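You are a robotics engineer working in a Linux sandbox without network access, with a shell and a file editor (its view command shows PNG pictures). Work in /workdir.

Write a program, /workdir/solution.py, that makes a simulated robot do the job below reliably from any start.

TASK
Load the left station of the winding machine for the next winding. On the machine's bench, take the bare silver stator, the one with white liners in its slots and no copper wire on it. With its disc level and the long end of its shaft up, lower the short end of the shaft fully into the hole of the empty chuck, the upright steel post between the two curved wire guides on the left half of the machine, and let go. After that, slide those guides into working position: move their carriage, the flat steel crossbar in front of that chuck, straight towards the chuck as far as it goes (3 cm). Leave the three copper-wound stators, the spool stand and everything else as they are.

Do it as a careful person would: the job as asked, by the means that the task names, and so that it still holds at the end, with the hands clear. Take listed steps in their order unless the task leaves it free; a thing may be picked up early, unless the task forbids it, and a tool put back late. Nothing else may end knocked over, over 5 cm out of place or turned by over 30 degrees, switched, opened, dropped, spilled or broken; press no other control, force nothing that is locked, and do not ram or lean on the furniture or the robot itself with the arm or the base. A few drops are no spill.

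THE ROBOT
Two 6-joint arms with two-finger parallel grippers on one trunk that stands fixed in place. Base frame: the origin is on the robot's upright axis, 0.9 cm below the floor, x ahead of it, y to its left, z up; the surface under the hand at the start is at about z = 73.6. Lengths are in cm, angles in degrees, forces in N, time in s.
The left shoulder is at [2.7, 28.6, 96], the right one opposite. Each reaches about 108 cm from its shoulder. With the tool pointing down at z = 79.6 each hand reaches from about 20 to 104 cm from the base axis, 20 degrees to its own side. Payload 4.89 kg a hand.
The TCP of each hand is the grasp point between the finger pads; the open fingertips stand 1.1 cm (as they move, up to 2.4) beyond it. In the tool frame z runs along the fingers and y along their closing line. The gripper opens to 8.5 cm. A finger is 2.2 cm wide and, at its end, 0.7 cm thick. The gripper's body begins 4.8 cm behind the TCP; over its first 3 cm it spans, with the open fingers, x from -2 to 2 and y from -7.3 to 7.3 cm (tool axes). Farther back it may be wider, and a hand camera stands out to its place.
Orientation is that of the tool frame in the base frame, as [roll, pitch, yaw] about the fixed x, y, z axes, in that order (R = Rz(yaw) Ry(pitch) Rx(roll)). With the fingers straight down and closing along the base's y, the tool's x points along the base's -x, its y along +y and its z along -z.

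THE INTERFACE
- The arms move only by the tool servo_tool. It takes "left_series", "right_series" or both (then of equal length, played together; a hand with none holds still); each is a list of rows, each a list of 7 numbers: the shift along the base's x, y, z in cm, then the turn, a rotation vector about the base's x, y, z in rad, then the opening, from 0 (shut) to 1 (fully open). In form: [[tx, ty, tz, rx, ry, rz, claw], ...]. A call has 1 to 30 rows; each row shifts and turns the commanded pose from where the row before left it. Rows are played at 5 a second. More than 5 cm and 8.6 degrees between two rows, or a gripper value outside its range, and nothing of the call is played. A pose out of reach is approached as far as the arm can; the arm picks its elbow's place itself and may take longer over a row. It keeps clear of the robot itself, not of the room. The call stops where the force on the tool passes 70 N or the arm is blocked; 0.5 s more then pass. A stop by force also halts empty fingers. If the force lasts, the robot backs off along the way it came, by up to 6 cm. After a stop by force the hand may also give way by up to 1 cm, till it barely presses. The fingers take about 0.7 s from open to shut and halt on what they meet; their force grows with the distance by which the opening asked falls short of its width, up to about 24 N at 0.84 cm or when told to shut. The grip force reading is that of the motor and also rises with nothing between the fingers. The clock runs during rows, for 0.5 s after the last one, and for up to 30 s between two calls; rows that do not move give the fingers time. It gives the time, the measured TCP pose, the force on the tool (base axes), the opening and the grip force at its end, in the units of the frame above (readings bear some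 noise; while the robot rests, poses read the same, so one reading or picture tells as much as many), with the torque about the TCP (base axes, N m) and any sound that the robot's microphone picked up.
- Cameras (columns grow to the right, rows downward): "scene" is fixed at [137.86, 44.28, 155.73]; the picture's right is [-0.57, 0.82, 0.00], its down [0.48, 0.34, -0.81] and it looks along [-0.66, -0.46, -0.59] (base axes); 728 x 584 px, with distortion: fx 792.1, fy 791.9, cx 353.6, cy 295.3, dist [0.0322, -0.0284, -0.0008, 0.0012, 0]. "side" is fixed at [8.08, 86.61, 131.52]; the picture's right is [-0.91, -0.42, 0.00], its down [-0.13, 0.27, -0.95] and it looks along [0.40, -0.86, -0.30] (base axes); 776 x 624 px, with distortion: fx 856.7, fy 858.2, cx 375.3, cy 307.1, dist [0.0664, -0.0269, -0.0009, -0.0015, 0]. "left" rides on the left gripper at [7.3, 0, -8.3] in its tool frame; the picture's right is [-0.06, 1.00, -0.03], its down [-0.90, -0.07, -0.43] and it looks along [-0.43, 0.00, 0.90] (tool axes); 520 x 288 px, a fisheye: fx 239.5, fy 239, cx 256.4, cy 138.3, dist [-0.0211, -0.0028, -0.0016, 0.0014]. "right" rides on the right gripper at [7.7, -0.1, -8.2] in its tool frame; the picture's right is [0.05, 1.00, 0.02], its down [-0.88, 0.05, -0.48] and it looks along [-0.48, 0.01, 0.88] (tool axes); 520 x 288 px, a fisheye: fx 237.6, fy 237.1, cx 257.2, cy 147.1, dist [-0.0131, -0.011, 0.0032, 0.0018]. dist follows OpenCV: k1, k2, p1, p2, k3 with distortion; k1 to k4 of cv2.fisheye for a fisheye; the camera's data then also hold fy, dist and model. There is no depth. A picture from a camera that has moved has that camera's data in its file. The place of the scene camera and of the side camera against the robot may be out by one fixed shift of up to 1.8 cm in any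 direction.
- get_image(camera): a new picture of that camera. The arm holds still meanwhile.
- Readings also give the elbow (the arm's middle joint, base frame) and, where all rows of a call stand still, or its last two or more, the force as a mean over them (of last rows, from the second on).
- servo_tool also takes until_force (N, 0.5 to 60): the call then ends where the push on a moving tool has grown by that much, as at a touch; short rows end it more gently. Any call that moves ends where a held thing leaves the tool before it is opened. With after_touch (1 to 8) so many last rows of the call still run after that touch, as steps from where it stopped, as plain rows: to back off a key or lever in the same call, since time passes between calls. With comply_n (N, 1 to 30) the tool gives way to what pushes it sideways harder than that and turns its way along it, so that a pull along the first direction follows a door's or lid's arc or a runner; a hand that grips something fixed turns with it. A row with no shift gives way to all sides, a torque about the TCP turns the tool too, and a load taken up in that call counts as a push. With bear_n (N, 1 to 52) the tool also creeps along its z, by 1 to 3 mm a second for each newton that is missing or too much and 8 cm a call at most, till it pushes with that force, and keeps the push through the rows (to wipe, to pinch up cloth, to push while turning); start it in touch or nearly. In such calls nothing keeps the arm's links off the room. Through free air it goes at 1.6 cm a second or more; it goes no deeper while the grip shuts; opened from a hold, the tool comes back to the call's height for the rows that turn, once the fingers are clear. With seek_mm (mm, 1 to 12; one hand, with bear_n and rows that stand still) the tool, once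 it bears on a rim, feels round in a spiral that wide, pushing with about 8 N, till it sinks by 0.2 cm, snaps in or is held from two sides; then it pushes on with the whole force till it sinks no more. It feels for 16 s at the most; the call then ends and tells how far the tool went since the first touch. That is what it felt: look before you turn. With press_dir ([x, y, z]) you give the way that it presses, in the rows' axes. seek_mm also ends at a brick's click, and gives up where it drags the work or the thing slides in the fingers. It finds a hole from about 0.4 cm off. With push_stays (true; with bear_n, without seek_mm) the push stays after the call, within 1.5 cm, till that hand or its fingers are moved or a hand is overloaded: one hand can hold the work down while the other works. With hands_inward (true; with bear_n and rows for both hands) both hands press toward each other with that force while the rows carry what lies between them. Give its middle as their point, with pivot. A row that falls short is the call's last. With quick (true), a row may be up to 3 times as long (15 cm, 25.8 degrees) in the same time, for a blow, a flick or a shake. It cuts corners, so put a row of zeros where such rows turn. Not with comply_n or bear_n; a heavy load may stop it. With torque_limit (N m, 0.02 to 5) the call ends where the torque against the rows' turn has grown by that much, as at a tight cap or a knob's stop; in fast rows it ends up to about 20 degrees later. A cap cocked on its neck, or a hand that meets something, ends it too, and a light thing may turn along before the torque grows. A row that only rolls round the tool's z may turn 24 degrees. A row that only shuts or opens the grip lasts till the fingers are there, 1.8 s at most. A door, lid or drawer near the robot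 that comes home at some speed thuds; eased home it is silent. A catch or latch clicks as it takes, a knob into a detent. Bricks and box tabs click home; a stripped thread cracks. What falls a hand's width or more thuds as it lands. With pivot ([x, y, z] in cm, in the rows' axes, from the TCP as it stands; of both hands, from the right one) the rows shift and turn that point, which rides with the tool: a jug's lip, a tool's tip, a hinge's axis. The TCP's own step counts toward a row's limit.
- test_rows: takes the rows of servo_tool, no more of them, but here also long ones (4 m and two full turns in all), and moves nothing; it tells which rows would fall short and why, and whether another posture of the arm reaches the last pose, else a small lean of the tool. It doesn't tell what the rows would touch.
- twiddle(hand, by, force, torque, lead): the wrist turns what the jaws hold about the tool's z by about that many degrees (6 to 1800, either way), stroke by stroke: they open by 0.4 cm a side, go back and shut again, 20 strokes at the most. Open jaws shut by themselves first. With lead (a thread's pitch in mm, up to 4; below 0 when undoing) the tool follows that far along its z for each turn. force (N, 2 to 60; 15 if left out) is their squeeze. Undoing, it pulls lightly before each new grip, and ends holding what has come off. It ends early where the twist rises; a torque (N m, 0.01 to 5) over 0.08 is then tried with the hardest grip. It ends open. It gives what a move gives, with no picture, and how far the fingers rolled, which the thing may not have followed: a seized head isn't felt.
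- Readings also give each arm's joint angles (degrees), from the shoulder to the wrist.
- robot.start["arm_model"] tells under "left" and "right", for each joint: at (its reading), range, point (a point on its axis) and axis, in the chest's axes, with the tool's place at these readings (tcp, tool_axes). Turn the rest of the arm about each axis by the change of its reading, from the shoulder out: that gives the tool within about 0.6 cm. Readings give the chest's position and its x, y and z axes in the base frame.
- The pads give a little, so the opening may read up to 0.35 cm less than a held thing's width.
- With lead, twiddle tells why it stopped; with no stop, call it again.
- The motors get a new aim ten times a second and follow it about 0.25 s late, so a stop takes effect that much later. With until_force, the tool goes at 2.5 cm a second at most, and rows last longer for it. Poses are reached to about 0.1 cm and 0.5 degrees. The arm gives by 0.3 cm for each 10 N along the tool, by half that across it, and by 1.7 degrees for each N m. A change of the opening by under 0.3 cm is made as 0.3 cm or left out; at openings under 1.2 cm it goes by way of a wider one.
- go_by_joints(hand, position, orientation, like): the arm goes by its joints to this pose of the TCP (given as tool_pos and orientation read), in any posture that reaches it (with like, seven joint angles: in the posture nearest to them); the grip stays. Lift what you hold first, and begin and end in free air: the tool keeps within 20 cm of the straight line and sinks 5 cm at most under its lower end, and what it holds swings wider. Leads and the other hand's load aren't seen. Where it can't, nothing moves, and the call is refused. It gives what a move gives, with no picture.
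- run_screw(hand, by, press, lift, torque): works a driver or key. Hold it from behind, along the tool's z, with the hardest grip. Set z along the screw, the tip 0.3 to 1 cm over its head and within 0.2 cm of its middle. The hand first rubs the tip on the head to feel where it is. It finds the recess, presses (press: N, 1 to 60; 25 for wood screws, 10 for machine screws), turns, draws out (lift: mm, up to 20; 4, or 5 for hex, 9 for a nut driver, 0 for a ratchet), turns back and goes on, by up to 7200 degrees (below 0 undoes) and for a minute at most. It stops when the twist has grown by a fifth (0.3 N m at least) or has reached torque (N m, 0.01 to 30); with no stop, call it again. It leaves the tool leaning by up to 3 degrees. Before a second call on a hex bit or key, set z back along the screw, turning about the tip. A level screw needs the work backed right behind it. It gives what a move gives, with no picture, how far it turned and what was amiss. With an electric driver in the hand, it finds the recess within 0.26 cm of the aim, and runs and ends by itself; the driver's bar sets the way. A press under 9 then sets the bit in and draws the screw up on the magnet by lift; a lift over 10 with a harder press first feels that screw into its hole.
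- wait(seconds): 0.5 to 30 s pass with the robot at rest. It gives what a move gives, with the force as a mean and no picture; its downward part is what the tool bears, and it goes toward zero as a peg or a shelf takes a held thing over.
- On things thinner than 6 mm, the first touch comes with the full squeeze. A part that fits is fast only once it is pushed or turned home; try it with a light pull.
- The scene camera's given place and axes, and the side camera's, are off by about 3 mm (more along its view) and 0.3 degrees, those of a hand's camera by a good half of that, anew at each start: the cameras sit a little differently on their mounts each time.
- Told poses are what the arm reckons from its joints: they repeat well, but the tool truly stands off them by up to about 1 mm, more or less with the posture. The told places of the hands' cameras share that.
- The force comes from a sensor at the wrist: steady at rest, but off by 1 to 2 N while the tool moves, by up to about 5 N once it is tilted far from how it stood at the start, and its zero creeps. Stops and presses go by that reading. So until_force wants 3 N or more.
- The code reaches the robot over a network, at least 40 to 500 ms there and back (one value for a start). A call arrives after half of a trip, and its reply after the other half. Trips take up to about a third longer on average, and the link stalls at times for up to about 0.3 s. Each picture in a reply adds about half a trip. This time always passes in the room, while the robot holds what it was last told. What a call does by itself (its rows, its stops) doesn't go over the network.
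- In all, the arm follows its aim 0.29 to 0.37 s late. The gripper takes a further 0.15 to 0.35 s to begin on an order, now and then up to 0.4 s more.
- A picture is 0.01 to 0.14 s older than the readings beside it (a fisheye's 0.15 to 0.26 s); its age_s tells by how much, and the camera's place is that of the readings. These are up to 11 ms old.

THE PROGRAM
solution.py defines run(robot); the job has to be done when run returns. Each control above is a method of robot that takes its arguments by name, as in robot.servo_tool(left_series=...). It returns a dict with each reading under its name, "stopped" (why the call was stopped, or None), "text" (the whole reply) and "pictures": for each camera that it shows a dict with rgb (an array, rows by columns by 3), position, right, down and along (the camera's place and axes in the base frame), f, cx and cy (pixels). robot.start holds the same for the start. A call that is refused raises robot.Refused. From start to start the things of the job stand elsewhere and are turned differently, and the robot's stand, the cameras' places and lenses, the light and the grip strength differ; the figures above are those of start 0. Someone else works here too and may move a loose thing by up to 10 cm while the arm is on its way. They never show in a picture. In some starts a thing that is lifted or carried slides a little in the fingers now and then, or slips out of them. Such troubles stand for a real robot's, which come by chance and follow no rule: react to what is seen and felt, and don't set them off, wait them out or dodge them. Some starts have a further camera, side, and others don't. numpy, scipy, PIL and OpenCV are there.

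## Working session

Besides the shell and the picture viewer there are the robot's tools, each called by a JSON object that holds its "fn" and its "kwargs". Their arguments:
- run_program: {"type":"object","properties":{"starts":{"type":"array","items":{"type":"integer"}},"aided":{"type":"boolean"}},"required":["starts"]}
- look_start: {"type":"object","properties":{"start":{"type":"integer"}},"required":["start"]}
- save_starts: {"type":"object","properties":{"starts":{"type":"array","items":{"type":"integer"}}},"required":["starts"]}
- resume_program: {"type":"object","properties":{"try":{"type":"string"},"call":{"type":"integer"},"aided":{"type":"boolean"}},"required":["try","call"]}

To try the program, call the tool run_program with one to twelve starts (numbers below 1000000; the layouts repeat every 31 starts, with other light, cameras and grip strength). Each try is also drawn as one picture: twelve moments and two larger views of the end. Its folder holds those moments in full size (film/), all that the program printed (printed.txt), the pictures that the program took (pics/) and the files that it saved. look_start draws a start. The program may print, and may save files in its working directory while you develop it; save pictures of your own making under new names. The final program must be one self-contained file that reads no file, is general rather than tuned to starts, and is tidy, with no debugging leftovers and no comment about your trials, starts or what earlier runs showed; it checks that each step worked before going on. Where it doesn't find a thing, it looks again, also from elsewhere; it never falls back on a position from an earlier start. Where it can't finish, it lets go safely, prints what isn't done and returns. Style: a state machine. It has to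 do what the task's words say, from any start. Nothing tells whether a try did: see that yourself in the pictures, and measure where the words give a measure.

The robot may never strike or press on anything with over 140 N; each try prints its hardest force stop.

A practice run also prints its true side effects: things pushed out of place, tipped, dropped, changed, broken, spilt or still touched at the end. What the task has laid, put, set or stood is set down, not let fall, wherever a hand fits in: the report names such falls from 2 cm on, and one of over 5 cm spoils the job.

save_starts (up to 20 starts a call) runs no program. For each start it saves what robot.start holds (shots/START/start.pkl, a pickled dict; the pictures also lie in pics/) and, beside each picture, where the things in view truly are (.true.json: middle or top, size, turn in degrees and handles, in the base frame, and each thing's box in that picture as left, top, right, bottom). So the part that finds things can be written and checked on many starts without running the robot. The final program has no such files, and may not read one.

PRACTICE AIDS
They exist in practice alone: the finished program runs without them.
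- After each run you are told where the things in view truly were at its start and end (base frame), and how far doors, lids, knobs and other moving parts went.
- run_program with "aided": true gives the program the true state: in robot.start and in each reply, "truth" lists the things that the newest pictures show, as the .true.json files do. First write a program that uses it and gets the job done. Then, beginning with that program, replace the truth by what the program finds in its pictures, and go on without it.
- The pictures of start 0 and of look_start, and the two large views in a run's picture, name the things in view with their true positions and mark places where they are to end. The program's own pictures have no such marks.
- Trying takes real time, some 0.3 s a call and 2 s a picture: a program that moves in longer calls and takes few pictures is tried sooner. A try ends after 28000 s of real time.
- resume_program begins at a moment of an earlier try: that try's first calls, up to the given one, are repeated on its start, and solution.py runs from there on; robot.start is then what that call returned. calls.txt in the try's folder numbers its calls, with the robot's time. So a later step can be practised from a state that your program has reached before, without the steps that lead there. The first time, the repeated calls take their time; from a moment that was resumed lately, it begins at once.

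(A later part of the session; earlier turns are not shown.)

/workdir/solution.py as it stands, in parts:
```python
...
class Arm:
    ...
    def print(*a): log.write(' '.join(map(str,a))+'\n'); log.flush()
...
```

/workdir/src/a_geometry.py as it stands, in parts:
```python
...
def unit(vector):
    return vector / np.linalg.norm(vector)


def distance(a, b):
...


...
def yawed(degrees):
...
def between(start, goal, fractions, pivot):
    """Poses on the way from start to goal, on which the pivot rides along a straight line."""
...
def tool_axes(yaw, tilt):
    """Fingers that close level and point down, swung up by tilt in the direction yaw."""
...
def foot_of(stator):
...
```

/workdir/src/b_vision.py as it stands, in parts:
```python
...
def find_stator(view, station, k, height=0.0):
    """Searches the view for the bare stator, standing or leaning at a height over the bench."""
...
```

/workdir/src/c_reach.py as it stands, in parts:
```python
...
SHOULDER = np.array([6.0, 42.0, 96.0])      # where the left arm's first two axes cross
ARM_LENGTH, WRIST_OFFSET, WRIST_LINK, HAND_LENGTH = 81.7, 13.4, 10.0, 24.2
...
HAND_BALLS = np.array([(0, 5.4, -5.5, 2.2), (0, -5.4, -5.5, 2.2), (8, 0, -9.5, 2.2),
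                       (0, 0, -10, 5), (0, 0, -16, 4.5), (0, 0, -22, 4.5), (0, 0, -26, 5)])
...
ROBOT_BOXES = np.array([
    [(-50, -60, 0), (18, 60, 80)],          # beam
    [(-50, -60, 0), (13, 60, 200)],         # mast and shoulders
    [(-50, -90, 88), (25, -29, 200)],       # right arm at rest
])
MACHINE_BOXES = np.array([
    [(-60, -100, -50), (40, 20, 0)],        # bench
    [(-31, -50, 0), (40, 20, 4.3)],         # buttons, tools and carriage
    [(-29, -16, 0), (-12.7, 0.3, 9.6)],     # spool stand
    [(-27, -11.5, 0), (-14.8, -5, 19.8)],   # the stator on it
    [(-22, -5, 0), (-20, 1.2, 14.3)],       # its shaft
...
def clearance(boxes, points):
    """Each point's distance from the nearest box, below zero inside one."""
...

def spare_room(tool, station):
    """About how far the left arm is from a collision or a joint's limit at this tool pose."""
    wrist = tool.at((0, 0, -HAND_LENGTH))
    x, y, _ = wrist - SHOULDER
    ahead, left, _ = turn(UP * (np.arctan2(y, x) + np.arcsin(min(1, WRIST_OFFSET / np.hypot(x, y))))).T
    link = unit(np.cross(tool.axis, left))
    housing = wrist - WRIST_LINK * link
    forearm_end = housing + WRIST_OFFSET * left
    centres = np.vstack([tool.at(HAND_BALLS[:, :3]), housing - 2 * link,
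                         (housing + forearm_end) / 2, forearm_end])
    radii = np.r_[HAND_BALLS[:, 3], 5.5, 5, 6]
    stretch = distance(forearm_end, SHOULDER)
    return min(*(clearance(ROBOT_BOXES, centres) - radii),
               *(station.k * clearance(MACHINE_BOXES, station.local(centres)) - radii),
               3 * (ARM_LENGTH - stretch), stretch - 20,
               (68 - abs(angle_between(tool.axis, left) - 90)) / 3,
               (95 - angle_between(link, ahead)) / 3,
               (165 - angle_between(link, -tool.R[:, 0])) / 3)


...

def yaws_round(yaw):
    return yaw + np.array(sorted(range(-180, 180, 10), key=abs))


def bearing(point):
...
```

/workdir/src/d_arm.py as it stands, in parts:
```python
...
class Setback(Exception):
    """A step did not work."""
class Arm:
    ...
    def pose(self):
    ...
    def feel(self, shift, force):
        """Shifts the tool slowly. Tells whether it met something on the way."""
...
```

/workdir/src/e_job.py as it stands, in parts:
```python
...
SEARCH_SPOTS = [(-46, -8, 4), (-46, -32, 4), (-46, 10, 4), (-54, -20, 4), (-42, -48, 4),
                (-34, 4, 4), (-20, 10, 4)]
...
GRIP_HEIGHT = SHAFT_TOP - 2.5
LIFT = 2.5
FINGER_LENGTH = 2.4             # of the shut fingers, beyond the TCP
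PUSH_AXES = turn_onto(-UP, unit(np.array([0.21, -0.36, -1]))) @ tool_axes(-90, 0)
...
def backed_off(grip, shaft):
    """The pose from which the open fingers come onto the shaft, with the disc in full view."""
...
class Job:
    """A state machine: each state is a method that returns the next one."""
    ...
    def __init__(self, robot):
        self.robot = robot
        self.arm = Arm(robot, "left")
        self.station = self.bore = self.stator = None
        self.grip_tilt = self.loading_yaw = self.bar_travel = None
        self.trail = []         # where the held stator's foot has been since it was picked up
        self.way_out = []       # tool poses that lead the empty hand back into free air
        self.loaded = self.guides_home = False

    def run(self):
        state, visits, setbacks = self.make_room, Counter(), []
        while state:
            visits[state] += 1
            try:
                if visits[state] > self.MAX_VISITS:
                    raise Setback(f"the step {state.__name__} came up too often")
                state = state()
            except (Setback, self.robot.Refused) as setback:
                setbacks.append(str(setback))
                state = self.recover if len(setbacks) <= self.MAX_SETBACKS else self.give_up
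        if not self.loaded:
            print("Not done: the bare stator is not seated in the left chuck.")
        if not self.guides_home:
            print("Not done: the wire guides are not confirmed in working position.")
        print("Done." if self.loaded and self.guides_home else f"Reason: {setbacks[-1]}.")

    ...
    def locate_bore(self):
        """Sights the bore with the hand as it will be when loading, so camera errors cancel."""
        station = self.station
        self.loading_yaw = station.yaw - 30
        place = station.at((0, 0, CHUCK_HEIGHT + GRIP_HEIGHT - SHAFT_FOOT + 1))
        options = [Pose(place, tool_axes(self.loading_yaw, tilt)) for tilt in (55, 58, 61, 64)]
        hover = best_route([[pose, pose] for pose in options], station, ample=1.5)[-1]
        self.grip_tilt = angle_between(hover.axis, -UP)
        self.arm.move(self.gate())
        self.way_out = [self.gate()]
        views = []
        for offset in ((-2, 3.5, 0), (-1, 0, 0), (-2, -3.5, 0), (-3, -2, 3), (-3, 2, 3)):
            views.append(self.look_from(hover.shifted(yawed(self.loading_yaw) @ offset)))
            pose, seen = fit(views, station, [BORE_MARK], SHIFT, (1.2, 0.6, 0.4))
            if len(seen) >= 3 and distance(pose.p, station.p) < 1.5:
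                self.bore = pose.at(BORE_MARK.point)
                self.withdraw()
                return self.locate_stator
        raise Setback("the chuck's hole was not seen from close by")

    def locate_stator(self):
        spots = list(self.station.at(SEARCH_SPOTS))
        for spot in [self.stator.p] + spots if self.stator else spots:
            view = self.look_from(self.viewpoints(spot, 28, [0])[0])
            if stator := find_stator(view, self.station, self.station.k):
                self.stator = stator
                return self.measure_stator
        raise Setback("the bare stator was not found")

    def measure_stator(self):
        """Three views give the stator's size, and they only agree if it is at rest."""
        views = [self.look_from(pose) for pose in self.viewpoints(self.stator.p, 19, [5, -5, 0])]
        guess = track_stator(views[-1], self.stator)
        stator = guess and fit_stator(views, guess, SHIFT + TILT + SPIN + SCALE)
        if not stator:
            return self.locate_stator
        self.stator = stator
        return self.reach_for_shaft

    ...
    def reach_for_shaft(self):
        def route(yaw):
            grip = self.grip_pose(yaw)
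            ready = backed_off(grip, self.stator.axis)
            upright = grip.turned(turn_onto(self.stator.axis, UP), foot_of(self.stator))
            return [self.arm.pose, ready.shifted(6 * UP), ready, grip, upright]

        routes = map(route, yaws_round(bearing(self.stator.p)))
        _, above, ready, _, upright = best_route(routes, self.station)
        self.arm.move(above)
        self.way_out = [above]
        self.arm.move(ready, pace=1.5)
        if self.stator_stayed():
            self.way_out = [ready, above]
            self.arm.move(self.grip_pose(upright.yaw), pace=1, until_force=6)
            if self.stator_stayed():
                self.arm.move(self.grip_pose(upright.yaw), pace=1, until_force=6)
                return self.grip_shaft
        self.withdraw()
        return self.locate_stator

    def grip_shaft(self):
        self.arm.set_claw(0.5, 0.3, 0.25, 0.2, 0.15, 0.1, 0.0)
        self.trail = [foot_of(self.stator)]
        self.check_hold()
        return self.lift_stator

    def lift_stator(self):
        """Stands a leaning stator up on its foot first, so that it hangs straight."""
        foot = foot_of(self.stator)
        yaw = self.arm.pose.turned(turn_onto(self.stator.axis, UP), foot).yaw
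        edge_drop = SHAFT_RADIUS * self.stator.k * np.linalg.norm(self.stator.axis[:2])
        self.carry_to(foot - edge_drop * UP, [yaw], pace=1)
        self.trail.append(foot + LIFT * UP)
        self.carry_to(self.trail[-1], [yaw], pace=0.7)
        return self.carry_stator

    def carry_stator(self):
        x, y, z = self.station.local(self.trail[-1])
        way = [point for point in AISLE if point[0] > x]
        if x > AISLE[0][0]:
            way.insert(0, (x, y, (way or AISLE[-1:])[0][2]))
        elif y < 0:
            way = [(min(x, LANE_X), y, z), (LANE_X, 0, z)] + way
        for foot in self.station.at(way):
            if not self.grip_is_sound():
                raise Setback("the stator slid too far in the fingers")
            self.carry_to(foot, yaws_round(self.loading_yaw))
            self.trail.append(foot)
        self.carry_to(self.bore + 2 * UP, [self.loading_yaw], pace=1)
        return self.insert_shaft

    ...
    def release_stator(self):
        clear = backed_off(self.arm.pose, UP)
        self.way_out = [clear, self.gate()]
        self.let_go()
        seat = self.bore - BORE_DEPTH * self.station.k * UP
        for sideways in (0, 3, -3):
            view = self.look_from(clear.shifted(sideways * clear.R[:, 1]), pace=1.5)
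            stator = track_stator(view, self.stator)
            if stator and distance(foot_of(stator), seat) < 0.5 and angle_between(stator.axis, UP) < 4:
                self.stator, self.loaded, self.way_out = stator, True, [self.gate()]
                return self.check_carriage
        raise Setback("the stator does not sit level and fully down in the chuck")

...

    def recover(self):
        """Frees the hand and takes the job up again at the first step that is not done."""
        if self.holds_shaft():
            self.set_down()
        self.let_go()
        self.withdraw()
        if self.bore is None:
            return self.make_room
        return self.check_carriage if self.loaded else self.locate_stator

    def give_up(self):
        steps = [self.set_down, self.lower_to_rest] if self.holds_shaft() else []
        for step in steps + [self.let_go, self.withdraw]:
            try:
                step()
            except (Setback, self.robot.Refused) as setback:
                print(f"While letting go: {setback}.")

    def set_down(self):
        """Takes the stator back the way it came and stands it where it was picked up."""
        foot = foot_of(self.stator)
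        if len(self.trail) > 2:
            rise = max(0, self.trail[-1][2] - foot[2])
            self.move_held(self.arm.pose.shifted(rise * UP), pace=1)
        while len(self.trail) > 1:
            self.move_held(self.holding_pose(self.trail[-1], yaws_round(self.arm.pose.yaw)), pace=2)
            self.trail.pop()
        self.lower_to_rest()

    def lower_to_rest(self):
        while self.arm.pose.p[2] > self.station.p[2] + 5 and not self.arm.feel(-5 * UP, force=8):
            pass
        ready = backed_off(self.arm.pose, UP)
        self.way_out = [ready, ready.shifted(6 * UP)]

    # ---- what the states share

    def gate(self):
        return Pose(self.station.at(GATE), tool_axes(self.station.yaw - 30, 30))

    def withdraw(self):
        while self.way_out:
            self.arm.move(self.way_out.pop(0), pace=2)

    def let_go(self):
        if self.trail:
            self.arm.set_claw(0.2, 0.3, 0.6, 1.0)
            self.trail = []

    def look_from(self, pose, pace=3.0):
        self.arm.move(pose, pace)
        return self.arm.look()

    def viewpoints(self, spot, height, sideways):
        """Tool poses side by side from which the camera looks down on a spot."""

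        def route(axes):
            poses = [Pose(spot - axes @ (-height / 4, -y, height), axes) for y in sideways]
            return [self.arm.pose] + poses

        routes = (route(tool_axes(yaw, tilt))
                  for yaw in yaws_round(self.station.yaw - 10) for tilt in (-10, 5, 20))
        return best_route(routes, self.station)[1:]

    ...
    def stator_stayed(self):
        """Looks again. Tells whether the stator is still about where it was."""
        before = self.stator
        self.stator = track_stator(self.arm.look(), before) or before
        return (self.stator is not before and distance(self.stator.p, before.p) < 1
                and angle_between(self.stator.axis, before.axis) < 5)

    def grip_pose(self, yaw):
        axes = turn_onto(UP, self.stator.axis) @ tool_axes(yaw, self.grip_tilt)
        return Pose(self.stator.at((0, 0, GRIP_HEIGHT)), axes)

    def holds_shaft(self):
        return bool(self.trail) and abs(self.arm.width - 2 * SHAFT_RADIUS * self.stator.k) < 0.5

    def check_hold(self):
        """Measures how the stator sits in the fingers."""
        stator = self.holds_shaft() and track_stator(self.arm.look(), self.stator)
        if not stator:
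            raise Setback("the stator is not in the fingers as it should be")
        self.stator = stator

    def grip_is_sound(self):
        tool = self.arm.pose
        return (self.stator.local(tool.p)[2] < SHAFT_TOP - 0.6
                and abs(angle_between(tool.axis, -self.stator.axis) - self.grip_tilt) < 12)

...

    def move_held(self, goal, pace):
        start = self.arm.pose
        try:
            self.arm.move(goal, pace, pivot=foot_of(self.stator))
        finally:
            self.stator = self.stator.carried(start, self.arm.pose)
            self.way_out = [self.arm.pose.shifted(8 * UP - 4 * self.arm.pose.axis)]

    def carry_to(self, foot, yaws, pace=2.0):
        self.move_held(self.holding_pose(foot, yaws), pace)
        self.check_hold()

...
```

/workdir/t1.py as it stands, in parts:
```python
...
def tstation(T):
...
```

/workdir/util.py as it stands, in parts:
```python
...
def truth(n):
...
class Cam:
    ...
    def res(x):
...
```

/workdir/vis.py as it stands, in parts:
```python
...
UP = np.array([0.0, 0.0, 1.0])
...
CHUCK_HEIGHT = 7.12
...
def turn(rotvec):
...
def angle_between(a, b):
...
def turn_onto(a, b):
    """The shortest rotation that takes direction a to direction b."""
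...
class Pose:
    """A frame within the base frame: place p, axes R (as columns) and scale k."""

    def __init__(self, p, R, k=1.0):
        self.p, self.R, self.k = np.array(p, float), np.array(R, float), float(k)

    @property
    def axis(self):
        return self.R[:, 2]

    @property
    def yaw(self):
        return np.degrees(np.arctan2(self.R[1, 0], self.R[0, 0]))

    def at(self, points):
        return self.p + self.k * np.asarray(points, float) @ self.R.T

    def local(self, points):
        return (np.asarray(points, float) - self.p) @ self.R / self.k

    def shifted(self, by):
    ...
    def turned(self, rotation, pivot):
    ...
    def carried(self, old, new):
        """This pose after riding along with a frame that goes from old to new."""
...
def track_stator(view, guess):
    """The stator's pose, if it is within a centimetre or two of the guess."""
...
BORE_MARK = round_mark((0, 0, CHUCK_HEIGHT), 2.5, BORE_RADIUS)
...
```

```bash
cd /workdir && python - <<'E'
s=open('src/e_job.py').read()
s=s.replace('''        self.station = self.bore = self.stator = None
''','''        self.station = self.bore = self.last_seen = None
        self.held_from = None   # the tool's pose when the held stator was last seen
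''')
s=s.replace('''    def run(self):
        state''','''    @property
    def stator(self):
        if self.held_from:
            return self.last_seen.carried(self.held_from, self.arm.pose)
        return self.last_seen

    def run(self):
        state''')
s=s.replace('''                self.stator = stator
                return self.measure''','''                self.last_seen = stator
                return self.measure''')
s=s.replace('''        self.stator = stator
        return self.reach''','''        self.last_seen = stator
        return self.reach''')
s=s.replace('''        self.trail = [foot_of(self.stator)]
''','''        self.held_from, self.trail = self.arm.pose, [foot_of(self.stator)]
''')
s=s.replace("self.stator, self.loaded, self.way_out =","self.last_seen, self.loaded, self.way_out =")
s=s.replace('''        if self.trail:
            self.arm.set_claw(0.2, 0.3, 0.6, 1.0)
            self.trail = []''','''        if self.held_from:
            self.last_seen, self.held_from = self.stator, None
            self.arm.set_claw(0.2, 0.3, 0.6, 1.0)''')
s=s.replace('''        self.stator = track_stator(self.arm.look(), before) or before''','''        self.last_seen = track_stator(self.arm.look(), before) or before''')
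s=s.replace("return bool(self.trail) and abs","return self.held_from and abs")
s=s.replace('''as it should be")
        self.stator = stator''','''as it should be")
        self.last_seen, self.held_from = stator, self.arm.pose''')
s=s.replace('''        start = self.arm.pose
        try:''','''        try:''').replace('''            self.stator = self.stator.carried(start, self.arm.pose)
''','')
open('src/e_job.py','w').write(s)
E
grep -n "self.stator =" src/e_job.py
cat > src/z_debug.py <<'E'


# ======== DEBUG
import functools, time, traceback
np.set_printoptions(precision=2, suppress=True, linewidth=200)
_run = run
def run(robot):
    log = open('log.txt', 'w'); T = {}; N = [0, 0]
    def L(*a): log.write(' '.join(map(str, a)) + '\n'); log.flush()
    def upd(r):
        t = r.get('truth')
        if t: T.update({x['name']: x for x in (t if isinstance(t, list) else t['things'])})
    upd(robot.start)
    class R:
        start = robot.start; Refused = robot.Refused
        def __getattr__(s, n):
            def f(**kw):
                r = getattr(robot, n)(**kw); upd(r); N[0] += 1
                if n == 'get_image': N[1] += 1; L('  #%d pic %d' % tuple(N))
                else:
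                    rows = np.array(kw.get('left_series', [[0] * 7]))
                    L('  #%d t%.1f' % (N[0], r['t']), len(rows), rows[:, :3].sum(0), {k: v for k, v in kw.items() if 'series' not in k} or '', '->', r['left_tool_pos'], 'F', r['left_wrist_force'], 'w', r['left_gripper_width'], r['stopped'] or '', {k: v for k, v in r.items() if k not in robot.start and 'mean' not in k} or '')
                return r
            return f
    def wrap(name):
        g = getattr(Job, name)
        @functools.wraps(g)
        def f(self, *a, **k):
            if name not in HELP: L('STATE', name)
            try: out = g(self, *a, **k)
            except Exception as e: L('EXC', name, repr(e)); raise
            if name == 'locate_station': L('= station', self.station.p, '%.1f %.3f' % (self.station.yaw, self.station.k), T.get('left chuck bore', {}).get('top'))
            if name == 'locate_bore': L('= bore', self.bore, self.bore - self.station.at(BORE_MARK.point), 'tilt %.0f' % self.grip_tilt)
            if name == 'see_carriage': L('= travel %.2f' % out, T.get('left wire guide carriage', {}).get('now'))
            if name in ('locate_stator', 'measure_stator', 'stator_stayed', 'check_hold', 'release_stator'):
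                s = self.stator; b = T.get('bare lined stator'); t = self.arm.pose
                L('= %s' % name, 'foot', self.station.local(foot_of(s)), 'lean %.1f k %.3f' % (angle_between(s.axis, UP), s.k), 'inhand', t.local(s.at((0, 0, GRIP_HEIGHT))), '%.1f' % angle_between(t.axis, -s.axis), 'yaw %.0f' % t.yaw, 'tobore', foot_of(s) - self.bore, ('err %s' % (s.at((0, 0, 1.74)) - b['centre'])) if b else '')
            return out
        setattr(Job, name, f)
    HELP = ['stator_stayed', 'check_hold', 'see_carriage']
    for n in HELP + 'make_room locate_station locate_bore locate_stator measure_stator reach_for_shaft grip_shaft lift_stator carry_stator insert_shaft release_stator check_carriage place_fingertips push_carriage finish recover give_up set_down turn_over'.split():
        if hasattr(Job, n): wrap(n)
    try: _run(R())
    except Exception: L(traceback.format_exc()); raise
E
cat > build.sh <<'E'
#!/bin/bash
cd /workdir
cat src/[a-y]_*.py > vis.py
if [ "$1" = final ]; then cp vis.py solution.py; else cat vis.py src/z_debug.py > solution.py; fi
python -c "import vis"
E
chmod +x build.sh; ./build.sh
cat > t4.py <<'E'
# offline planner test with a kinematic fake
from util import *
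from t1 import tstation
import vis,time,sys
from vis import *
class FakeArm:
    def __init__(s,st): s.pose=None; s.st=st; s.worst=9; s.width=1.4
    def move(s,g,pace=3,pivot=None,**k):
        s.worst=min(s.worst,min(spare_room(p,s.st) for p in between(s.pose,g,np.linspace(0,1,8),s.pose.p if pivot is None else pivot))); s.pose=g
    def look(s): return None
    def set_claw(s,*a): pass
class Rb: start={}
rng=np.random.default_rng(0)
for n in range(20):
    T=truth(n); st=tstation(T); out=[]
    for trial in range(8):
        j=Job(Rb()); j.arm=FakeArm(st); j.station=st; j.loading_yaw=st.yaw-30; j.grip_tilt=55; j.bore=st.at((0,0,CHUCK_HEIGHT)); j.arm.pose=j.gate()
        j.stator_stayed=lambda:True; j.check_hold=lambda:None
        c=st.local(T['bare lined stator']['centre']) if trial==0 else np.array([rng.uniform(-55,-38),rng.uniform(-46,16),0]); c[2]=4.37
        s=Pose(st.at(c),np.eye(3),st.k); a=rng.uniform(0,6.28)
        if trial%2: s=s.turned(turn(np.radians(26)*np.array([np.cos(a),np.sin(a),0])),foot_of(s)).shifted(.3*UP)
        j.last_seen=s; step='view'
        try:
            for sp in SEARCH_SPOTS[:1] if trial else SEARCH_SPOTS: j.arm.move(j.viewpoints(st.at(sp),28,[0])[0])
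            step='meas'
            for p in j.viewpoints(s.p,19,[5,-5,0]): j.arm.move(p)
            step='reach'; j.reach_for_shaft(); j.grip_shaft(); j.lift_stator(); y=j.arm.pose.yaw; w=j.arm.worst; step='carry'; j.carry_stator()
            out.append('%4.0f/%.1f/%.1f'%(y,w,j.arm.worst))
        except Setback as e: out.append('FAIL %s %d %s'%(step,len(j.trail),s.p[:2].round()))
    print(n,*out)
E
time python t4.py
```

```text
0  -55/3.7/3.7  -92/1.9/1.9  -41/4.0/4.0  -58/3.6/3.6  -67/3.1/3.1  -78/5.0/4.3  -55/6.4/5.0  -90/3.7/3.7
1 -109/3.8/3.8   51/4.8/3.6  -79/4.4/4.4   44/3.7/3.6 -104/4.4/3.8 -101/5.0/3.5  -36/3.3/3.3   76/3.2/3.2
2 -103/3.9/3.9 FAIL reach 0 [ 39. -20.] -130/3.1/3.1 -125/4.3/4.3  -90/4.1/4.1  -53/2.5/2.5  -88/4.1/4.1 -114/1.8/1.8
3 FAIL view 0 [53. -8.]  -30/0.2/0.2  -42/3.6/3.6  -45/3.5/3.5  -69/5.3/5.3   68/5.4/4.4  -51/4.2/4.2  -63/5.8/5.6
4  -73/4.4/4.1  -61/5.0/4.9 -102/4.4/4.4  -62/1.3/1.3  -42/5.9/4.9  -93/4.5/4.5  -70/4.6/4.1  -84/2.9/2.9
5  -59/5.3/4.7  -88/5.6/3.5  -55/6.2/4.2  -92/4.6/4.6  -61/4.1/3.6  -42/2.9/2.9  -40/3.2/3.2   83/3.6/2.6
6  -55/3.5/3.5  -51/2.0/2.0  -50/4.4/4.0 -139/2.7/2.7  -42/3.9/3.9  -74/2.2/2.2  -98/4.4/4.2 -109/3.3/3.3
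7  -42/3.9/3.9  -33/3.5/3.5  -62/3.9/3.9  -57/4.3/4.3  -47/3.5/3.5   37/4.6/4.6  -94/5.4/4.5 -115/4.5/4.4
8  -40/4.5/4.5 -101/4.4/4.4  -49/3.7/3.7  -44/7.5/5.6  -76/4.3/4.3 FAIL reach 0 [ 45. -34.]  -66/3.5/3.5  -98/1.5/1.5
9 -105/3.6/3.6  -56/2.3/2.3  -79/4.1/3.8  -80/4.4/4.4  -73/4.5/4.5 FAIL reach 0 [ 30. -49.]  -91/3.8/3.8 -126/5.6/4.4
10  -68/3.8/3.8  -80/0.7/0.7  -48/7.3/5.5  -64/5.1/4.5  -56/7.3/5.5 FAIL reach 0 [ 51. -45.]  -80/4.0/4.0  -80/0.7/0.7
11  -51/4.0/4.0   78/3.7/3.7  -75/4.1/4.1  -12/3.6/3.6  -38/6.6/5.2  -81/3.6/3.6  -71/5.7/5.2  -74/3.5/3.5
12  -42/3.9/3.9  -54/4.6/4.1  -67/3.6/3.6  -91/1.8/1.8  -70/4.4/4.4  -76/3.6/3.6  -45/3.5/3.5 -111/3.6/3.6
13  -71/3.5/3.5  -54/6.2/4.7  -79/5.0/4.3 -142/1.7/1.7  -97/4.4/4.4   60/3.6/3.6  -88/5.0/4.3  -76/6.0/4.7
14  -50/4.9/3.9  -53/4.3/4.0  -54/6.7/3.9 -112/4.1/4.0 -125/3.4/3.4  -88/3.4/3.4  -57/4.7/3.9  -35/3.5/3.5
15  -76/4.1/3.7  -82/4.2/3.8 -106/4.6/3.9 FAIL reach 0 [ 40. -27.] -117/4.7/3.9  -63/5.0/3.7  -89/4.9/3.7  -33/3.4/3.4
16  -82/4.3/4.3  -40/2.1/2.1  -25/3.7/3.7   77/4.3/4.3  -61/6.1/3.8  -76/4.7/3.9  -50/3.6/3.6  -93/5.4/4.5
17  -63/4.0/4.0  -27/3.5/3.5  -53/6.4/4.9  -95/3.9/3.9  -74/4.4/4.4   81/1.5/1.5  -27/3.6/3.6  -33/6.2/5.0
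18  -58/3.7/3.7  -63/2.4/2.4  -92/4.4/4.4 -108/3.9/3.9  -87/4.4/4.4 -108/3.9/3.9  -50/6.3/4.9  -55/4.3/4.3
19  -61/4.1/4.1  -51/4.0/4.0  -46/3.9/3.9 -106/4.0/4.0  -92/4.4/3.8   78/6.5/3.8  -48/6.5/5.1 -101/5.1/4.8
real	0m10.136s
user	0m10.217s
sys	0m0.106s
```

```bash
cd /workdir && cat > t5.py <<'E'
from util import *
from t1 import tstation
import vis,inspect
from vis import *
src=inspect.getsource(vis.spare_room).replace('return min(','return np.array((').rstrip()+')'
ns=dict(vars(vis)); exec(src,ns); terms=ns['spare_room']
balls='f1 f2 cam b1 b2 b3 b4 hous mid fore'.split()
names=['R'+b for b in balls]+['M'+b for b in balls]+['far','near','sing','link','j7']
st=tstation(truth(15))
for c in ((-46,-27),(-41,-42)):
  for a in range(0,360,30):
    s=Pose(st.at((*c,4.37)),np.eye(3),st.k); n=np.array([np.sin(.454)*np.cos(np.radians(a)),np.sin(.454)*np.sin(np.radians(a)),np.cos(.454)])
    s=s.turned(turn_onto(UP,n),foot_of(s)).shifted(.3*UP); res=[]
    for yaw in range(-180,180,10):
        grip=Pose(s.at((0,0,GRIP_HEIGHT)),turn_onto(UP,s.axis)@tool_axes(yaw,55)); ready=backed_off(grip,s.axis); up=grip.turned(turn_onto(s.axis,UP),foot_of(s))
        t=np.array([terms(p,st) for p in (ready.shifted(6*UP),ready,grip,up)]); i,j=np.unravel_index(t.argmin(),t.shape); res.append((round(t.min(),1),yaw,'argu'[i]+':'+names[j]))
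    print(c,a,*['%.1f@%d %s |'%r for r in sorted(res,reverse=True)[:5]])
st=tstation(truth(3)); j=Job(type('R',(),{'start':{}})); j.station=st
print(dict(zip(names,terms(j.gate(),st).round(1).tolist())))
E
python t5.py
```

```text
(-46, -27) 0 2.1@-50 u:Rhous | 1.6@-60 g:Mf1 | 1.0@-40 u:Rhous | 0.7@-30 u:Rhous | 0.6@-70 g:Mf1 |
(-46, -27) 30 2.8@-60 g:Mf1 | 2.1@-50 u:Rhous | 1.6@-70 g:Mf1 | 1.0@-40 u:Rhous | 0.7@-30 u:Rhous |
(-46, -27) 60 2.0@-50 g:Mhous | 1.0@-40 u:Rhous | 0.7@-30 u:Rhous | 0.5@-60 g:Mhous | -0.8@-20 u:Rhous |
(-46, -27) 90 -1.0@70 u:Rhous | -1.3@-140 g:Mb4 | -2.0@-50 g:Mhous | -2.6@-130 g:sing | -3.0@-30 g:Rhous |
(-46, -27) 120 0.4@-130 a:sing | 0.0@-110 a:sing | -0.0@-140 u:Mcam | -0.5@-120 a:sing | -1.3@-150 u:Mcam |
(-46, -27) 150 2.8@-100 g:Mhous | 2.7@-110 u:Mf1 | 2.3@-120 u:Mf1 | 1.8@-130 u:Mcam | 0.6@-90 g:Mhous |
(-46, -27) 180 3.2@-100 u:Mf1 | 2.7@-110 u:Mf1 | 2.4@-90 g:Rhous | 2.3@-120 u:Mf1 | 1.8@-130 u:Mcam |
(-46, -27) 210 3.6@-90 a:Rhous | 3.2@-100 u:Mf1 | 2.7@-110 u:Mf1 | 2.3@-120 u:Mf1 | 1.8@-130 u:Mcam |
(-46, -27) 240 4.2@-80 a:Rhous | 3.9@-90 u:Mf1 | 3.2@-100 u:Mf1 | 2.7@-110 u:Mf1 | 2.3@-120 u:Mf1 |
(-46, -27) 270 5.1@-70 a:Rf2 | 4.8@-80 g:Mf1 | 3.9@-90 u:Mf1 | 3.6@-60 a:Rf2 | 3.2@-100 u:Mf1 |
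(-46, -27) 300 3.9@-60 g:Mf1 | 2.7@-70 g:Mf1 | 2.1@-50 u:Rhous | 1.8@-80 g:Mf1 | 1.0@-40 u:Rhous |
(-46, -27) 330 2.1@-50 u:Rhous | 1.9@-60 g:Mf1 | 1.0@-40 u:Rhous | 0.9@-70 g:Mf1 | 0.7@-30 u:Rhous |
(-41, -42) 0 3.6@-50 u:Rb4 | 2.6@-60 g:Mfore | 0.5@-70 g:Mfore | -0.1@-40 u:Rb4 | -1.8@-80 g:Mfore |
(-41, -42) 30 1.8@-50 r:Mf1 | 0.6@-60 r:Mf1 | -0.1@-40 u:Rb4 | -0.1@-70 r:Mf1 | -2.5@-80 g:Mfore |
(-41, -42) 60 2.0@-50 g:Mhous | 0.4@-60 g:Mhous | -0.1@-40 u:Rb4 | -0.9@-70 g:Mhous | -2.2@-80 g:Mfore |
(-41, -42) 90 -1.1@-40 g:Mhous | -2.4@-50 g:Mhous | -3.3@-60 g:Mhous | -3.7@-30 u:Rb4 | -3.9@-140 g:Mb2 |
(-41, -42) 120 -1.3@-110 g:Mfore | -1.9@-100 g:Mhous | -2.2@-140 r:Mcam | -3.0@-120 u:Mfore | -3.2@-90 g:Mhous |
(-41, -42) 150 1.4@-100 u:Mfore | 0.8@-150 u:Mb2 | 0.5@-90 g:Mhous | -0.1@-140 u:Mfore | -0.9@-110 u:Mfore |
(-41, -42) 180 3.8@-90 u:Mfore | 2.5@-80 a:Rf2 | 1.4@-100 u:Mfore | 0.8@-150 u:Mb2 | 0.1@-70 r:Rhous |
(-41, -42) 210 3.8@-90 u:Mfore | 1.9@-80 a:Rb2 | 1.4@-100 u:Mfore | 0.8@-150 u:Mb2 | -0.1@-140 u:Mfore |
(-41, -42) 240 3.8@-90 u:Mfore | 2.4@-80 a:Rb4 | 1.4@-100 u:Mfore | -0.9@-110 u:Mfore | -1.9@-70 a:Rb4 |
(-41, -42) 270 5.4@-80 u:Mfore | 3.8@-90 u:Mfore | 2.9@-70 a:Rhous | 1.4@-100 u:Mfore | -0.2@-60 a:Rhous |
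(-41, -42) 300 5.7@-60 g:Rhous | 5.2@-70 g:Mf1 | 4.2@-80 g:Mf1 | 2.9@-90 g:Mfore | 1.9@-50 a:Rhous |
(-41, -42) 330 4.4@-60 g:Mf1 | 3.6@-50 u:Rb4 | 1.9@-70 g:Mfore | -0.1@-40 u:Rb4 | -0.7@-80 g:Mfore |
{'Rf1': 59.1, 'Rf2': 49.1, 'Rcam': 49.8, 'Rb1': 50.4, 'Rb2': 50.0, 'Rb3': 48.0, 'Rb4': 45.9, 'Rhous': 36.2, 'Rmid': 40.6, 'Rfore': 41.9, 'Mf1': 25.3, 'Mf2': 18.9, 'Mcam': 25.5, 'Mb1': 22.9, 'Mb2': 28.3, 'Mb3': 33.4, 'Mb4': 36.4, 'Mhous': 33.5, 'Mmid': 38.0, 'Mfore': 40.2, 'far': 41.3, 'near': 47.9, 'sing': 20.1, 'link': 22.0, 'j7': 50.5}
```

```bash
cd /workdir && python - <<'E'
s=open('src/c_reach.py').read()
a=s.index('def spare_room'); b=s.index('def yaws_round')
s=s[:a]+'''Posture = namedtuple("Posture", "ahead left link housing forearm_end")


def posture(tool):
    """The directions of the left arm's plane and wrist link, and the places of its wrist."""
    wrist = tool.at((0, 0, -HAND_LENGTH))
    aside = np.arcsin(min(1, WRIST_OFFSET / distance(wrist[:2], SHOULDER[:2])))
    ahead, left, _ = yawed(bearing(wrist) + np.degrees(aside)).T
    link = unit(np.cross(tool.axis, left))
    housing = wrist - WRIST_LINK * link
    return Posture(ahead, left, link, housing, housing + WRIST_OFFSET * left)


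def stretch(tool):
    return distance(posture(tool).forearm_end, SHOULDER)


def spare_room(tool, station):
    """About how far the left arm is from a collision or a joint's limit at this tool pose."""
    ahead, left, link, housing, forearm_end = posture(tool)
    centres = np.vstack([tool.at(HAND_BALLS[:, :3]), housing - 2 * link,
                         (housing + forearm_end) / 2, forearm_end])
    radii = np.r_[HAND_BALLS[:, 3], 5.5, 5, 6]
    length = distance(forearm_end, SHOULDER)
    return min(*(clearance(ROBOT_BOXES, centres) - radii),
               *(station.k * clearance(MACHINE_BOXES, station.local(centres)) - radii),
               3 * (ARM_LENGTH - length), length - 20,
               (68 - abs(angle_between(tool.axis, left) - 90)) / 3,
               (95 - angle_between(link, ahead)) / 3,
               (165 - angle_between(link, -tool.R[:, 0])) / 3)


def best_route(routes, station, least=0.0, ample=3.5):
    """The first route (a list of tool poses) with ample room, else the roomiest, else []."""
    best = []
    for route in routes:
        room = min(spare_room(pose, station) for pose in route[1:])
        for start, goal in zip(route, route[1:]):
            if room > least:
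                fractions = np.linspace(0, 1, int(start.gap(goal, 4, 10)) + 2)[1:]
                room = min(room, *(spare_room(pose, station)
                                   for pose in between(start, goal, fractions, start.p)))
        if room >= ample:
            return route
        if room > least:
            best, least = route, room + 0.2
    return best


'''+s[b:]
open('src/c_reach.py','w').write(s)

s=open('src/e_job.py').read()
def rep(a,b):
    global s
    assert s.count(a)==1,(a,s.count(a)); s=s.replace(a,b)
rep('''        options = [Pose(place, tool_axes(self.loading_yaw, tilt)) for tilt in (55, 58, 61, 64)]
        hover = best_route([[pose, pose] for pose in options], station, ample=1.5)[-1]
''','''        hover = min((Pose(place, tool_axes(self.loading_yaw, tilt)) for tilt in GRIP_TILTS),
                    key=lambda pose: max(stretch(pose), ARM_LENGTH - 2.5))
''')
rep('''LIFT = 2.5
''','''GRIP_TILTS = range(35, 61, 5)   # fingers against the shaft; a flatter hand reaches farther
LIFT = 2.5
''')
rep('''            view = self.look_from(self.viewpoints(spot, 28, [0])[0])
            if stator := find_stator(view, self.station, self.station.k):
                self.last_seen = stator
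                return self.measure_stator
''','''            for pose in self.viewpoints(spot, 28, [0]):
                if stator := find_stator(self.look_from(pose), self.station, self.station.k):
                    self.last_seen = stator
                    return self.measure_stator
''')
rep("guess = track_stator(views[-1], self.stator)","guess = views and track_stator(views[-1], self.stator)")
rep('''        def route(yaw):
            grip = self.grip_pose(yaw)
''','''        def route(yaw, tilt):
            grip = self.grip_pose(tool_axes(yaw, tilt))
''')
rep('''        routes = map(route, yaws_round(bearing(self.stator.p)))
        _, above, ready, _, upright = best_route(routes, self.station)
''','''        yaws = yaws_round(bearing(self.stator.p))
        for tilt, least in ((self.grip_tilt, 1.5), (35, 1.5), (20, -1)):
            if chosen := best_route((route(yaw, tilt) for yaw in yaws), self.station, least):
                break
        else:
            raise Setback("the hand has no free way to the stator")
        _, above, ready, _, upright = chosen
''')
s=s.replace("self.grip_pose(upright.yaw)","self.grip_pose(upright.R)")
rep('''    def grip_pose(self, yaw):
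        axes = turn_onto(UP, self.stator.axis) @ tool_axes(yaw, self.grip_tilt)
        return Pose(self.stator.at((0, 0, GRIP_HEIGHT)), axes)
''','''    def grip_pose(self, axes):
        """The grip on the shaft that has these tool axes once the stator is upright."""
        return Pose(self.stator.at((0, 0, GRIP_HEIGHT)), turn_onto(UP, self.stator.axis) @ axes)
''')
rep('''        self.carry_to(foot - edge_drop * UP, [yaw], pace=1)
        self.trail.append(foot + LIFT * UP)
        self.carry_to(self.trail[-1], [yaw], pace=0.7)
''','''        self.carry_to(foot - edge_drop * UP, yaw, pace=1)
        if not self.grip_will_do():
            return self.set_down
        self.trail.append(foot + LIFT * UP)
        self.carry_to(self.trail[-1], yaw, pace=0.7)
''')
rep('''            if not self.grip_is_sound():
                raise Setback("the stator slid too far in the fingers")
            self.carry_to(foot, yaws_round(self.loading_yaw))
''','''            if not self.grip_will_do():
                return self.set_down
            self.carry_to(foot, self.free_yaw(foot))
''')
s=s.replace("[self.loading_yaw]","self.loading_yaw")
a=s.index('    def grip_is_sound'); b=s.index('    def move_held')
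s=s[:a]+'''    def grip_will_do(self):
        """Whether the fingers have enough of the shaft, at an angle that reaches the chuck."""
        loading = self.holding_pose(self.bore + UP, self.loading_yaw)
        return (self.stator.local(self.arm.pose.p)[2] < SHAFT_TOP - 0.6
                and spare_room(loading, self.station) > 0)

    def holding_pose(self, foot, yaw):
        """The tool pose that has the held stator upright, with its foot at that place."""
        now = foot_of(self.stator)
        upright = self.arm.pose.turned(turn_onto(self.stator.axis, UP), now).shifted(foot - now)
        return upright.turned(yawed(yaw - upright.yaw), foot)

    def free_yaw(self, foot):
        """The hand's yaw, near that for loading, with which the stator can be carried there."""
        routes = ([self.arm.pose, self.holding_pose(foot, yaw)] for yaw in yaws_round(self.loading_yaw))
        if not (route := best_route(routes, self.station, least=-1)):
            raise Setback("the arm has no free way with the stator")
        return route[-1].yaw

'''+s[b:]
rep('''    def carry_to(self, foot, yaws, pace=2.0):
        self.move_held(self.holding_pose(foot, yaws), pace)''','''    def carry_to(self, foot, yaw, pace=2.0):
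        self.move_held(self.holding_pose(foot, yaw), pace)''')
a=s.index('    def recover'); b=s.index('    # ---- what the states share')
s=s[:a]+'''    def recover(self):
        """Frees the hand and takes the job up again at the first step that is not done."""
        if self.holds_shaft():
            return self.set_down
        self.let_go()
        self.withdraw()
        if self.bore is None:
            return self.make_room
        return self.check_carriage if self.loaded else self.locate_stator

    def set_down(self):
        """Takes the stator back the way it came and stands it where it was picked up."""
        if len(self.trail) > 2:
            rise = max(0, self.trail[-1][2] - 3 - foot_of(self.stator)[2])
            self.move_held(self.arm.pose.shifted(rise * UP), pace=1)
        while len(self.trail) > 1:
            foot = self.trail[-1]
            self.move_held(self.holding_pose(foot, self.free_yaw(foot)), pace=2)
            self.trail.pop()
        self.lower_to_rest()
        return self.recover

    def give_up(self):
        steps = [self.set_down] if self.holds_shaft() else []
        for step in steps + [self.lower_to_rest, self.withdraw]:
            try:
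                step()
            except (Setback, self.robot.Refused) as setback:
                print(f"While letting go: {setback}.")

'''+s[b:]
rep('''    def look_from(''','''    def lower_to_rest(self):
        """Lowers a held stator till something bears it, and lets go."""
        for _ in range(5):
            if self.holds_shaft() and self.arm.feel(-5 * UP, force=8):
                ready = backed_off(self.arm.pose, UP)
                self.way_out = [ready, ready.shifted(6 * UP)]
                break
        self.let_go()

    def look_from(''')
open('src/e_job.py','w').write(s)
s=open('t4.py').read()
s=s.replace("j.grip_tilt=55;","j.grip_tilt=min(GRIP_TILTS,key=lambda t:max(stretch(Pose(st.at((0,0,17.84)),tool_axes(st.yaw-30,t))),79.2));")
s=s.replace("j.arm.move(j.viewpoints(st.at(sp),28,[0])[0])","[j.arm.move(p) for p in j.viewpoints(st.at(sp),28,[0])] or print('noview',sp)")
s=s.replace("j.lift_stator();","r=j.lift_stator();").replace("; j.carry_stator()","; r==j.set_down or j.carry_stator()").replace("out.append('%4.0f/%.1f/%.1f'%(y,w,j.arm.worst))","out.append('%4.0f,%.0f%s/%.1f'%(y,angle_between(j.arm.pose.axis,-UP),'R'*(r==j.set_down),j.arm.worst))").replace("print(n,*out)","print(n,j.grip_tilt,*out)")
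open('t4.py','w').write(s)
E
sed -i 's/for tilt in (-10, 5, 20))/for tilt in (-10, 5, 20, 35))/' src/e_job.py
./build.sh; python t4.py
```

```text
0 35  -55,35/3.7 FAIL reach 0 [ 36. -51.]  -41,35/6.0  -58,35/4.8  -77,35/3.9  -68,35/3.5  -55,35/6.0 FAIL reach 0 [ 40. -51.]
1 35  -99,35/3.8  -49,35/5.2  -59,35/3.8  -46,35/4.9  -94,35/3.7 -101,35/3.8  -16,35/4.2  -64,35/4.3
2 35  -93,35/3.9   88,20/2.8 -140,35/4.0 -125,35/3.7  -90,35/3.9  -53,35/2.3  -88,35/4.1 -124,35/1.9
3 60  -47,60/3.6 FAIL reach 0 [ 51. -37.]  -62,60/4.2  -25,60/4.6  -69,60/3.6   68,60/2.7  -51,60/4.2  -63,60/4.6
4 35  -63,35/3.6  -51,35/4.6  -92,35/4.5  -72,35/2.9  -42,35/6.0  -93,35/4.2  -60,35/3.9  -94,35/3.2
5 35  -49,35/5.3  -68,35/4.0  -55,35/5.8  -72,35/4.3  -61,35/4.9  -32,35/2.4  -30,35/3.4  -87,35/3.6
6 35  -65,35/3.5  -41,35/4.0  -50,35/4.0 -109,35/3.8  -82,35/3.6 -124,35/3.0  -88,35/4.9 -119,35/4.0
7 35  -42,35/3.9  -33,35/6.2  -62,35/3.9  -57,35/6.2  -47,35/3.5   17,35/4.8  -74,35/3.5 -125,35/5.1
8 45  -40,45/4.5  -91,45/6.2  -39,45/4.4  -44,45/6.7  -66,45/4.9  -43,45/3.2  -66,45/3.5 -118,45/3.8
9 35  -95,35/3.6  -46,35/2.0  -79,35/3.7  -40,35/4.6  -63,35/3.5 FAIL reach 0 [ 30. -49.]  -91,35/3.7 -126,35/3.7
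10 35  -68,35/3.9 FAIL reach 0 [ 40. -50.]  -48,35/6.9  -54,35/4.2  -56,35/6.9  -63,35/3.5  -70,35/4.2 FAIL reach 0 [ 55. -42.]
11 35  -51,35/4.0 -112,35/5.1  -55,35/4.2   -2,35/2.1  -38,35/6.2  -41,35/3.8  -41,35/6.2  -44,35/4.2
12 35  -42,35/3.9  -54,35/5.7  -67,35/3.6  -71,35/3.4  -30,35/4.5  -56,35/4.0  -45,35/5.7 -121,35/5.7
13 35  -71,35/3.5  -54,35/5.0  -89,35/3.9  -82,35/4.6  -87,35/5.3 -100,35/3.7  -78,35/3.6  -76,35/4.4
14 35  -50,35/3.7  -63,35/3.6  -54,35/3.7 -102,35/4.0 -125,35/4.1  -88,35/5.7  -57,35/3.7  -15,35/3.6
15 35  -76,35/4.2  -72,35/4.3 -106,35/5.4  -74,35/4.1 -107,35/3.5  -53,35/4.9  -79,35/4.2  -33,35/6.0
16 35  -62,35/4.1  -20,35/2.7  -35,35/5.7 -103,35/3.5  -61,35/5.7  -56,35/3.9  -60,35/4.1  -93,35/4.9
17 35  -63,35/4.0  -17,35/3.6  -53,35/6.0  -95,35/4.0  -34,35/5.0 -129,35/5.6  -37,35/6.0  -33,35/6.0
18 35  -58,35/3.7  -63,35/4.8  -72,35/4.1 -118,35/3.6  -57,35/4.0 -108,35/3.8  -50,35/6.0  -55,35/4.7
19 35  -61,35/4.1  -51,35/4.8  -46,35/3.7 -106,35/4.8  -72,35/3.9 -102,35/3.8  -48,35/6.1  -91,35/4.7
```

{"fn": "run_program", "kwargs": {"starts": [7,0], "aided": true}}

```text
start 7: the program ran to its end; ended at 223 s after 114 calls; force stops 0; side effects: none; picture: runs/006_start7/film.png
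truly, at the start (base frame, cm): bare lined stator middle [49.8, 2.8, 79.6], turned -176.0 degrees; left chuck bore top [93.2, 0.1, 78.0], turned -91.0 degrees; left wire guide carriage middle [89.7, 0.1, 79.3], slid to 0.0 (shut 0.0, open 2.9); wound stator middle [72.0, -4.6, 87.1], turned 130.0 degrees; small green screwdriver middle [58.5, -24.3, 74.2], turned 73.0 degrees; right start button middle [63.4, -34.7, 74.4], slid to -0.0 (shut 0.0, open 0.4); slot wedge middle [69.9, -25.6, 73.9], turned -36.0 degrees; grey spool stand middle [72.1, -7.3, 78.3], turned -91.0 degrees; right emergency stop head middle [65.8, -37.5, 75.8], turned to -0.0 degrees (shut 0.0, open 45.0); orange wedge dish middle [71.7, -22.6, 74.0], turned -91.0 degrees; rusty wound stator middle [71.8, -34.1, 79.3], turned -160.0 degrees; slot wedge middle [72.7, -21.9, 74.2], turned -46.0 degrees; slot liner middle [88.2, -23.0, 93.0], turned -95.0 degrees; slot liner middle [88.1, -18.5, 93.0], turned -78.0 degrees; right emergency stop middle [65.8, -37.5, 75.4], slid to -0.0 (shut 0.0, open 0.5); short hex key middle [71.3, -29.3, 73.6], turned 173.0 degrees
truly, at the end (base frame, cm): bare lined stator middle [93.2, 0.0, 84.2], turned -164.0 degrees; left chuck bore top [93.2, 0.1, 78.0], turned -91.0 degrees; left wire guide carriage middle [92.5, 0.0, 79.3], slid to 2.9 (shut 0.0, open 2.9); wound stator middle [72.0, -4.6, 87.1], turned 130.0 degrees; left emergency stop head middle [67.6, 14.1, 75.8], turned to -0.0 degrees (shut 0.0, open 45.0); left emergency stop middle [67.6, 14.1, 75.4], slid to -0.0 (shut 0.0, open 0.5); cutting pliers handle middle [71.8, 8.9, 74.0], turned to -0.0 degrees (shut 0.0, open -28.0); cutting pliers middle [72.7, 7.0, 74.0], turned 26.0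 degrees; left start button middle [65.0, 11.3, 74.4], slid to -0.0 (shut 0.0, open 0.4); left pause button middle [65.0, 16.9, 74.4], slid to -0.0 (shut 0.0, open 0.4); grey spool stand middle [72.1, -7.3, 78.3], turned -91.0 degrees; left chuck screw middle [91.1, 0.1, 79.1], turned to 0.0 degrees (shut 0.0, open 360.0); left chuck middle [93.2, 0.1, 78.4], turned to -0.0 degrees (shut 0.0, open 360.0); slot liner middle [88.1, -18.5, 93.0], turned -78.0 degrees; slot liner middle [90.5, -18.0, 93.0], turned -71.0 degrees; slot liner middle [93.0, -18.1, 93.0], turned -88.0 degrees
truly, parts that move: left wire guide carriage slides from 0 (shut) to 29 (open) mm: 0 at the start, 0 to 29 on the way, 29 at the end; right start button slides from 0 (shut) to 4 (open) mm: -0 at the start, -0 to -0 on the way, -0 at the end; right emergency stop head turns from 0 (shut) to 45 (open) degrees: -0 at the start, -0 to -0 on the way, -0 at the end; right emergency stop slides from 0 (shut) to 5 (open) mm: -0 at the start, -0 to -0 on the way, -0 at the end; left pause button slides from 0 (shut) to 4 (open) mm: -0 at the start, -0 to -0 on the way, -0 at the end; left emergency stop head turns from 0 (shut) to 45 (open) degrees: -0 at the start, -0 to -0 on the way, -0 at the end; left emergency stop slides from 0 (shut) to 5 (open) mm: -0 at the start, -0 to -0 on the way, -0 at the end; left start button slides from 0 (shut) to 4 (open) mm: -0 at the start, -0 to -0 on the way, -0 at the end
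Done.

start 0: the program ran to its end; ended at 218 s after 101 calls; force stops 0; side effects: none; picture: runs/006_start0/film.png
truly, at the start (base frame, cm): bare lined stator middle [48.4, -18.6, 79.7], turned -24.0 degrees; left chuck bore top [89.8, -9.7, 78.1], turned -95.0 degrees; left wire guide carriage middle [86.2, -9.5, 79.4], slid to 0.0 (shut 0.0, open 2.9); small green screwdriver middle [54.6, -31.7, 80.1], turned -120.0 degrees; right emergency stop head middle [60.5, -45.3, 75.9], turned to -0.0 degrees (shut 0.0, open 45.0); rusty wound stator middle [66.6, -42.2, 79.4], turned -163.0 degrees; right start button middle [58.3, -42.4, 74.6], slid to -0.0 (shut 0.0, open 0.4); right emergency stop middle [60.5, -45.3, 75.5], slid to -0.0 (shut 0.0, open 0.5); long hex key middle [61.1, -39.4, 73.9], turned 173.0 degrees; right pause button middle [57.4, -47.9, 74.6], slid to -0.0 (shut 0.0, open 0.4); wound stator middle [68.5, -13.2, 87.1], turned 127.0 degrees; slot liner middle [83.5, -37.8, 92.7], turned -95.0 degrees; short hex key middle [66.4, -37.5, 73.8], turned 169.0 degrees; slot liner middle [83.4, -42.5, 92.7], turned -107.0 degrees; slot liner middle [83.7, -32.4, 92.7], turned -99.0 degrees; left emergency stop head middle [65.2, 5.6, 75.9], turned to -0.0 degrees (shut 0.0, open 45.0)
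truly, at the end (base frame, cm): bare lined stator middle [89.8, -9.8, 84.2], turned -3.0 degrees; left chuck bore top [89.8, -9.7, 78.1], turned -95.0 degrees; left wire guide carriage middle [89.1, -9.7, 79.4], slid to 2.87 (shut 0.0, open 2.9); wound stator middle [68.5, -13.2, 87.1], turned 127.0 degrees; left emergency stop head middle [65.2, 5.6, 75.9], turned to -0.0 degrees (shut 0.0, open 45.0); left emergency stop middle [65.2, 5.6, 75.5], slid to -0.0 (shut 0.0, open 0.5); cutting pliers middle [65.8, -0.9, 74.2], turned 22.0 degrees; cutting pliers handle middle [65.1, 0.9, 74.1], turned to -0.0 degrees (shut 0.0, open -28.0); left start button middle [62.4, 3.0, 74.6], slid to -0.0 (shut 0.0, open 0.4); left pause button middle [62.8, 8.5, 74.6], slid to -0.0 (shut 0.0, open 0.4); grey spool stand middle [68.4, -15.8, 78.4], turned -95.0 degrees; left chuck screw middle [87.6, -9.6, 79.2], turned to 0.0 degrees (shut 0.0, open 360.0); left chuck middle [89.7, -9.7, 78.5], turned to -0.0 degrees (shut 0.0, open 360.0); slot liner middle [83.8, -28.0, 92.7], turned -81.0 degrees; slot liner middle [86.2, -27.7, 92.7], turned -75.0 degrees; slot liner middle [88.5, -27.9, 92.7], turned -92.0 degrees
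truly, parts that move: left wire guide carriage slides from 0 (shut) to 29 (open) mm: 0 at the start, 0 to 28.7 on the way, 28.7 at the end; right emergency stop head turns from 0 (shut) to 45 (open) degrees: -0 at the start, -0 to -0 on the way, -0 at the end; right start button slides from 0 (shut) to 4 (open) mm: -0 at the start, -0 to -0 on the way, -0 at the end; right emergency stop slides from 0 (shut) to 5 (open) mm: -0 at the start, -0 to -0 on the way, -0 at the end; right pause button slides from 0 (shut) to 4 (open) mm: -0 at the start, -0 to -0 on the way, -0 at the end; left emergency stop head turns from 0 (shut) to 45 (open) degrees: -0 at the start, -0 to -0 on the way, -0 at the end; left pause button slides from 0 (shut) to 4 (open) mm: -0 at the start, -0 to -0 on the way, -0 at the end; left emergency stop slides from 0 (shut) to 5 (open) mm: -0 at the start, -0 to -0 on the way, -0 at the end
Done.
```

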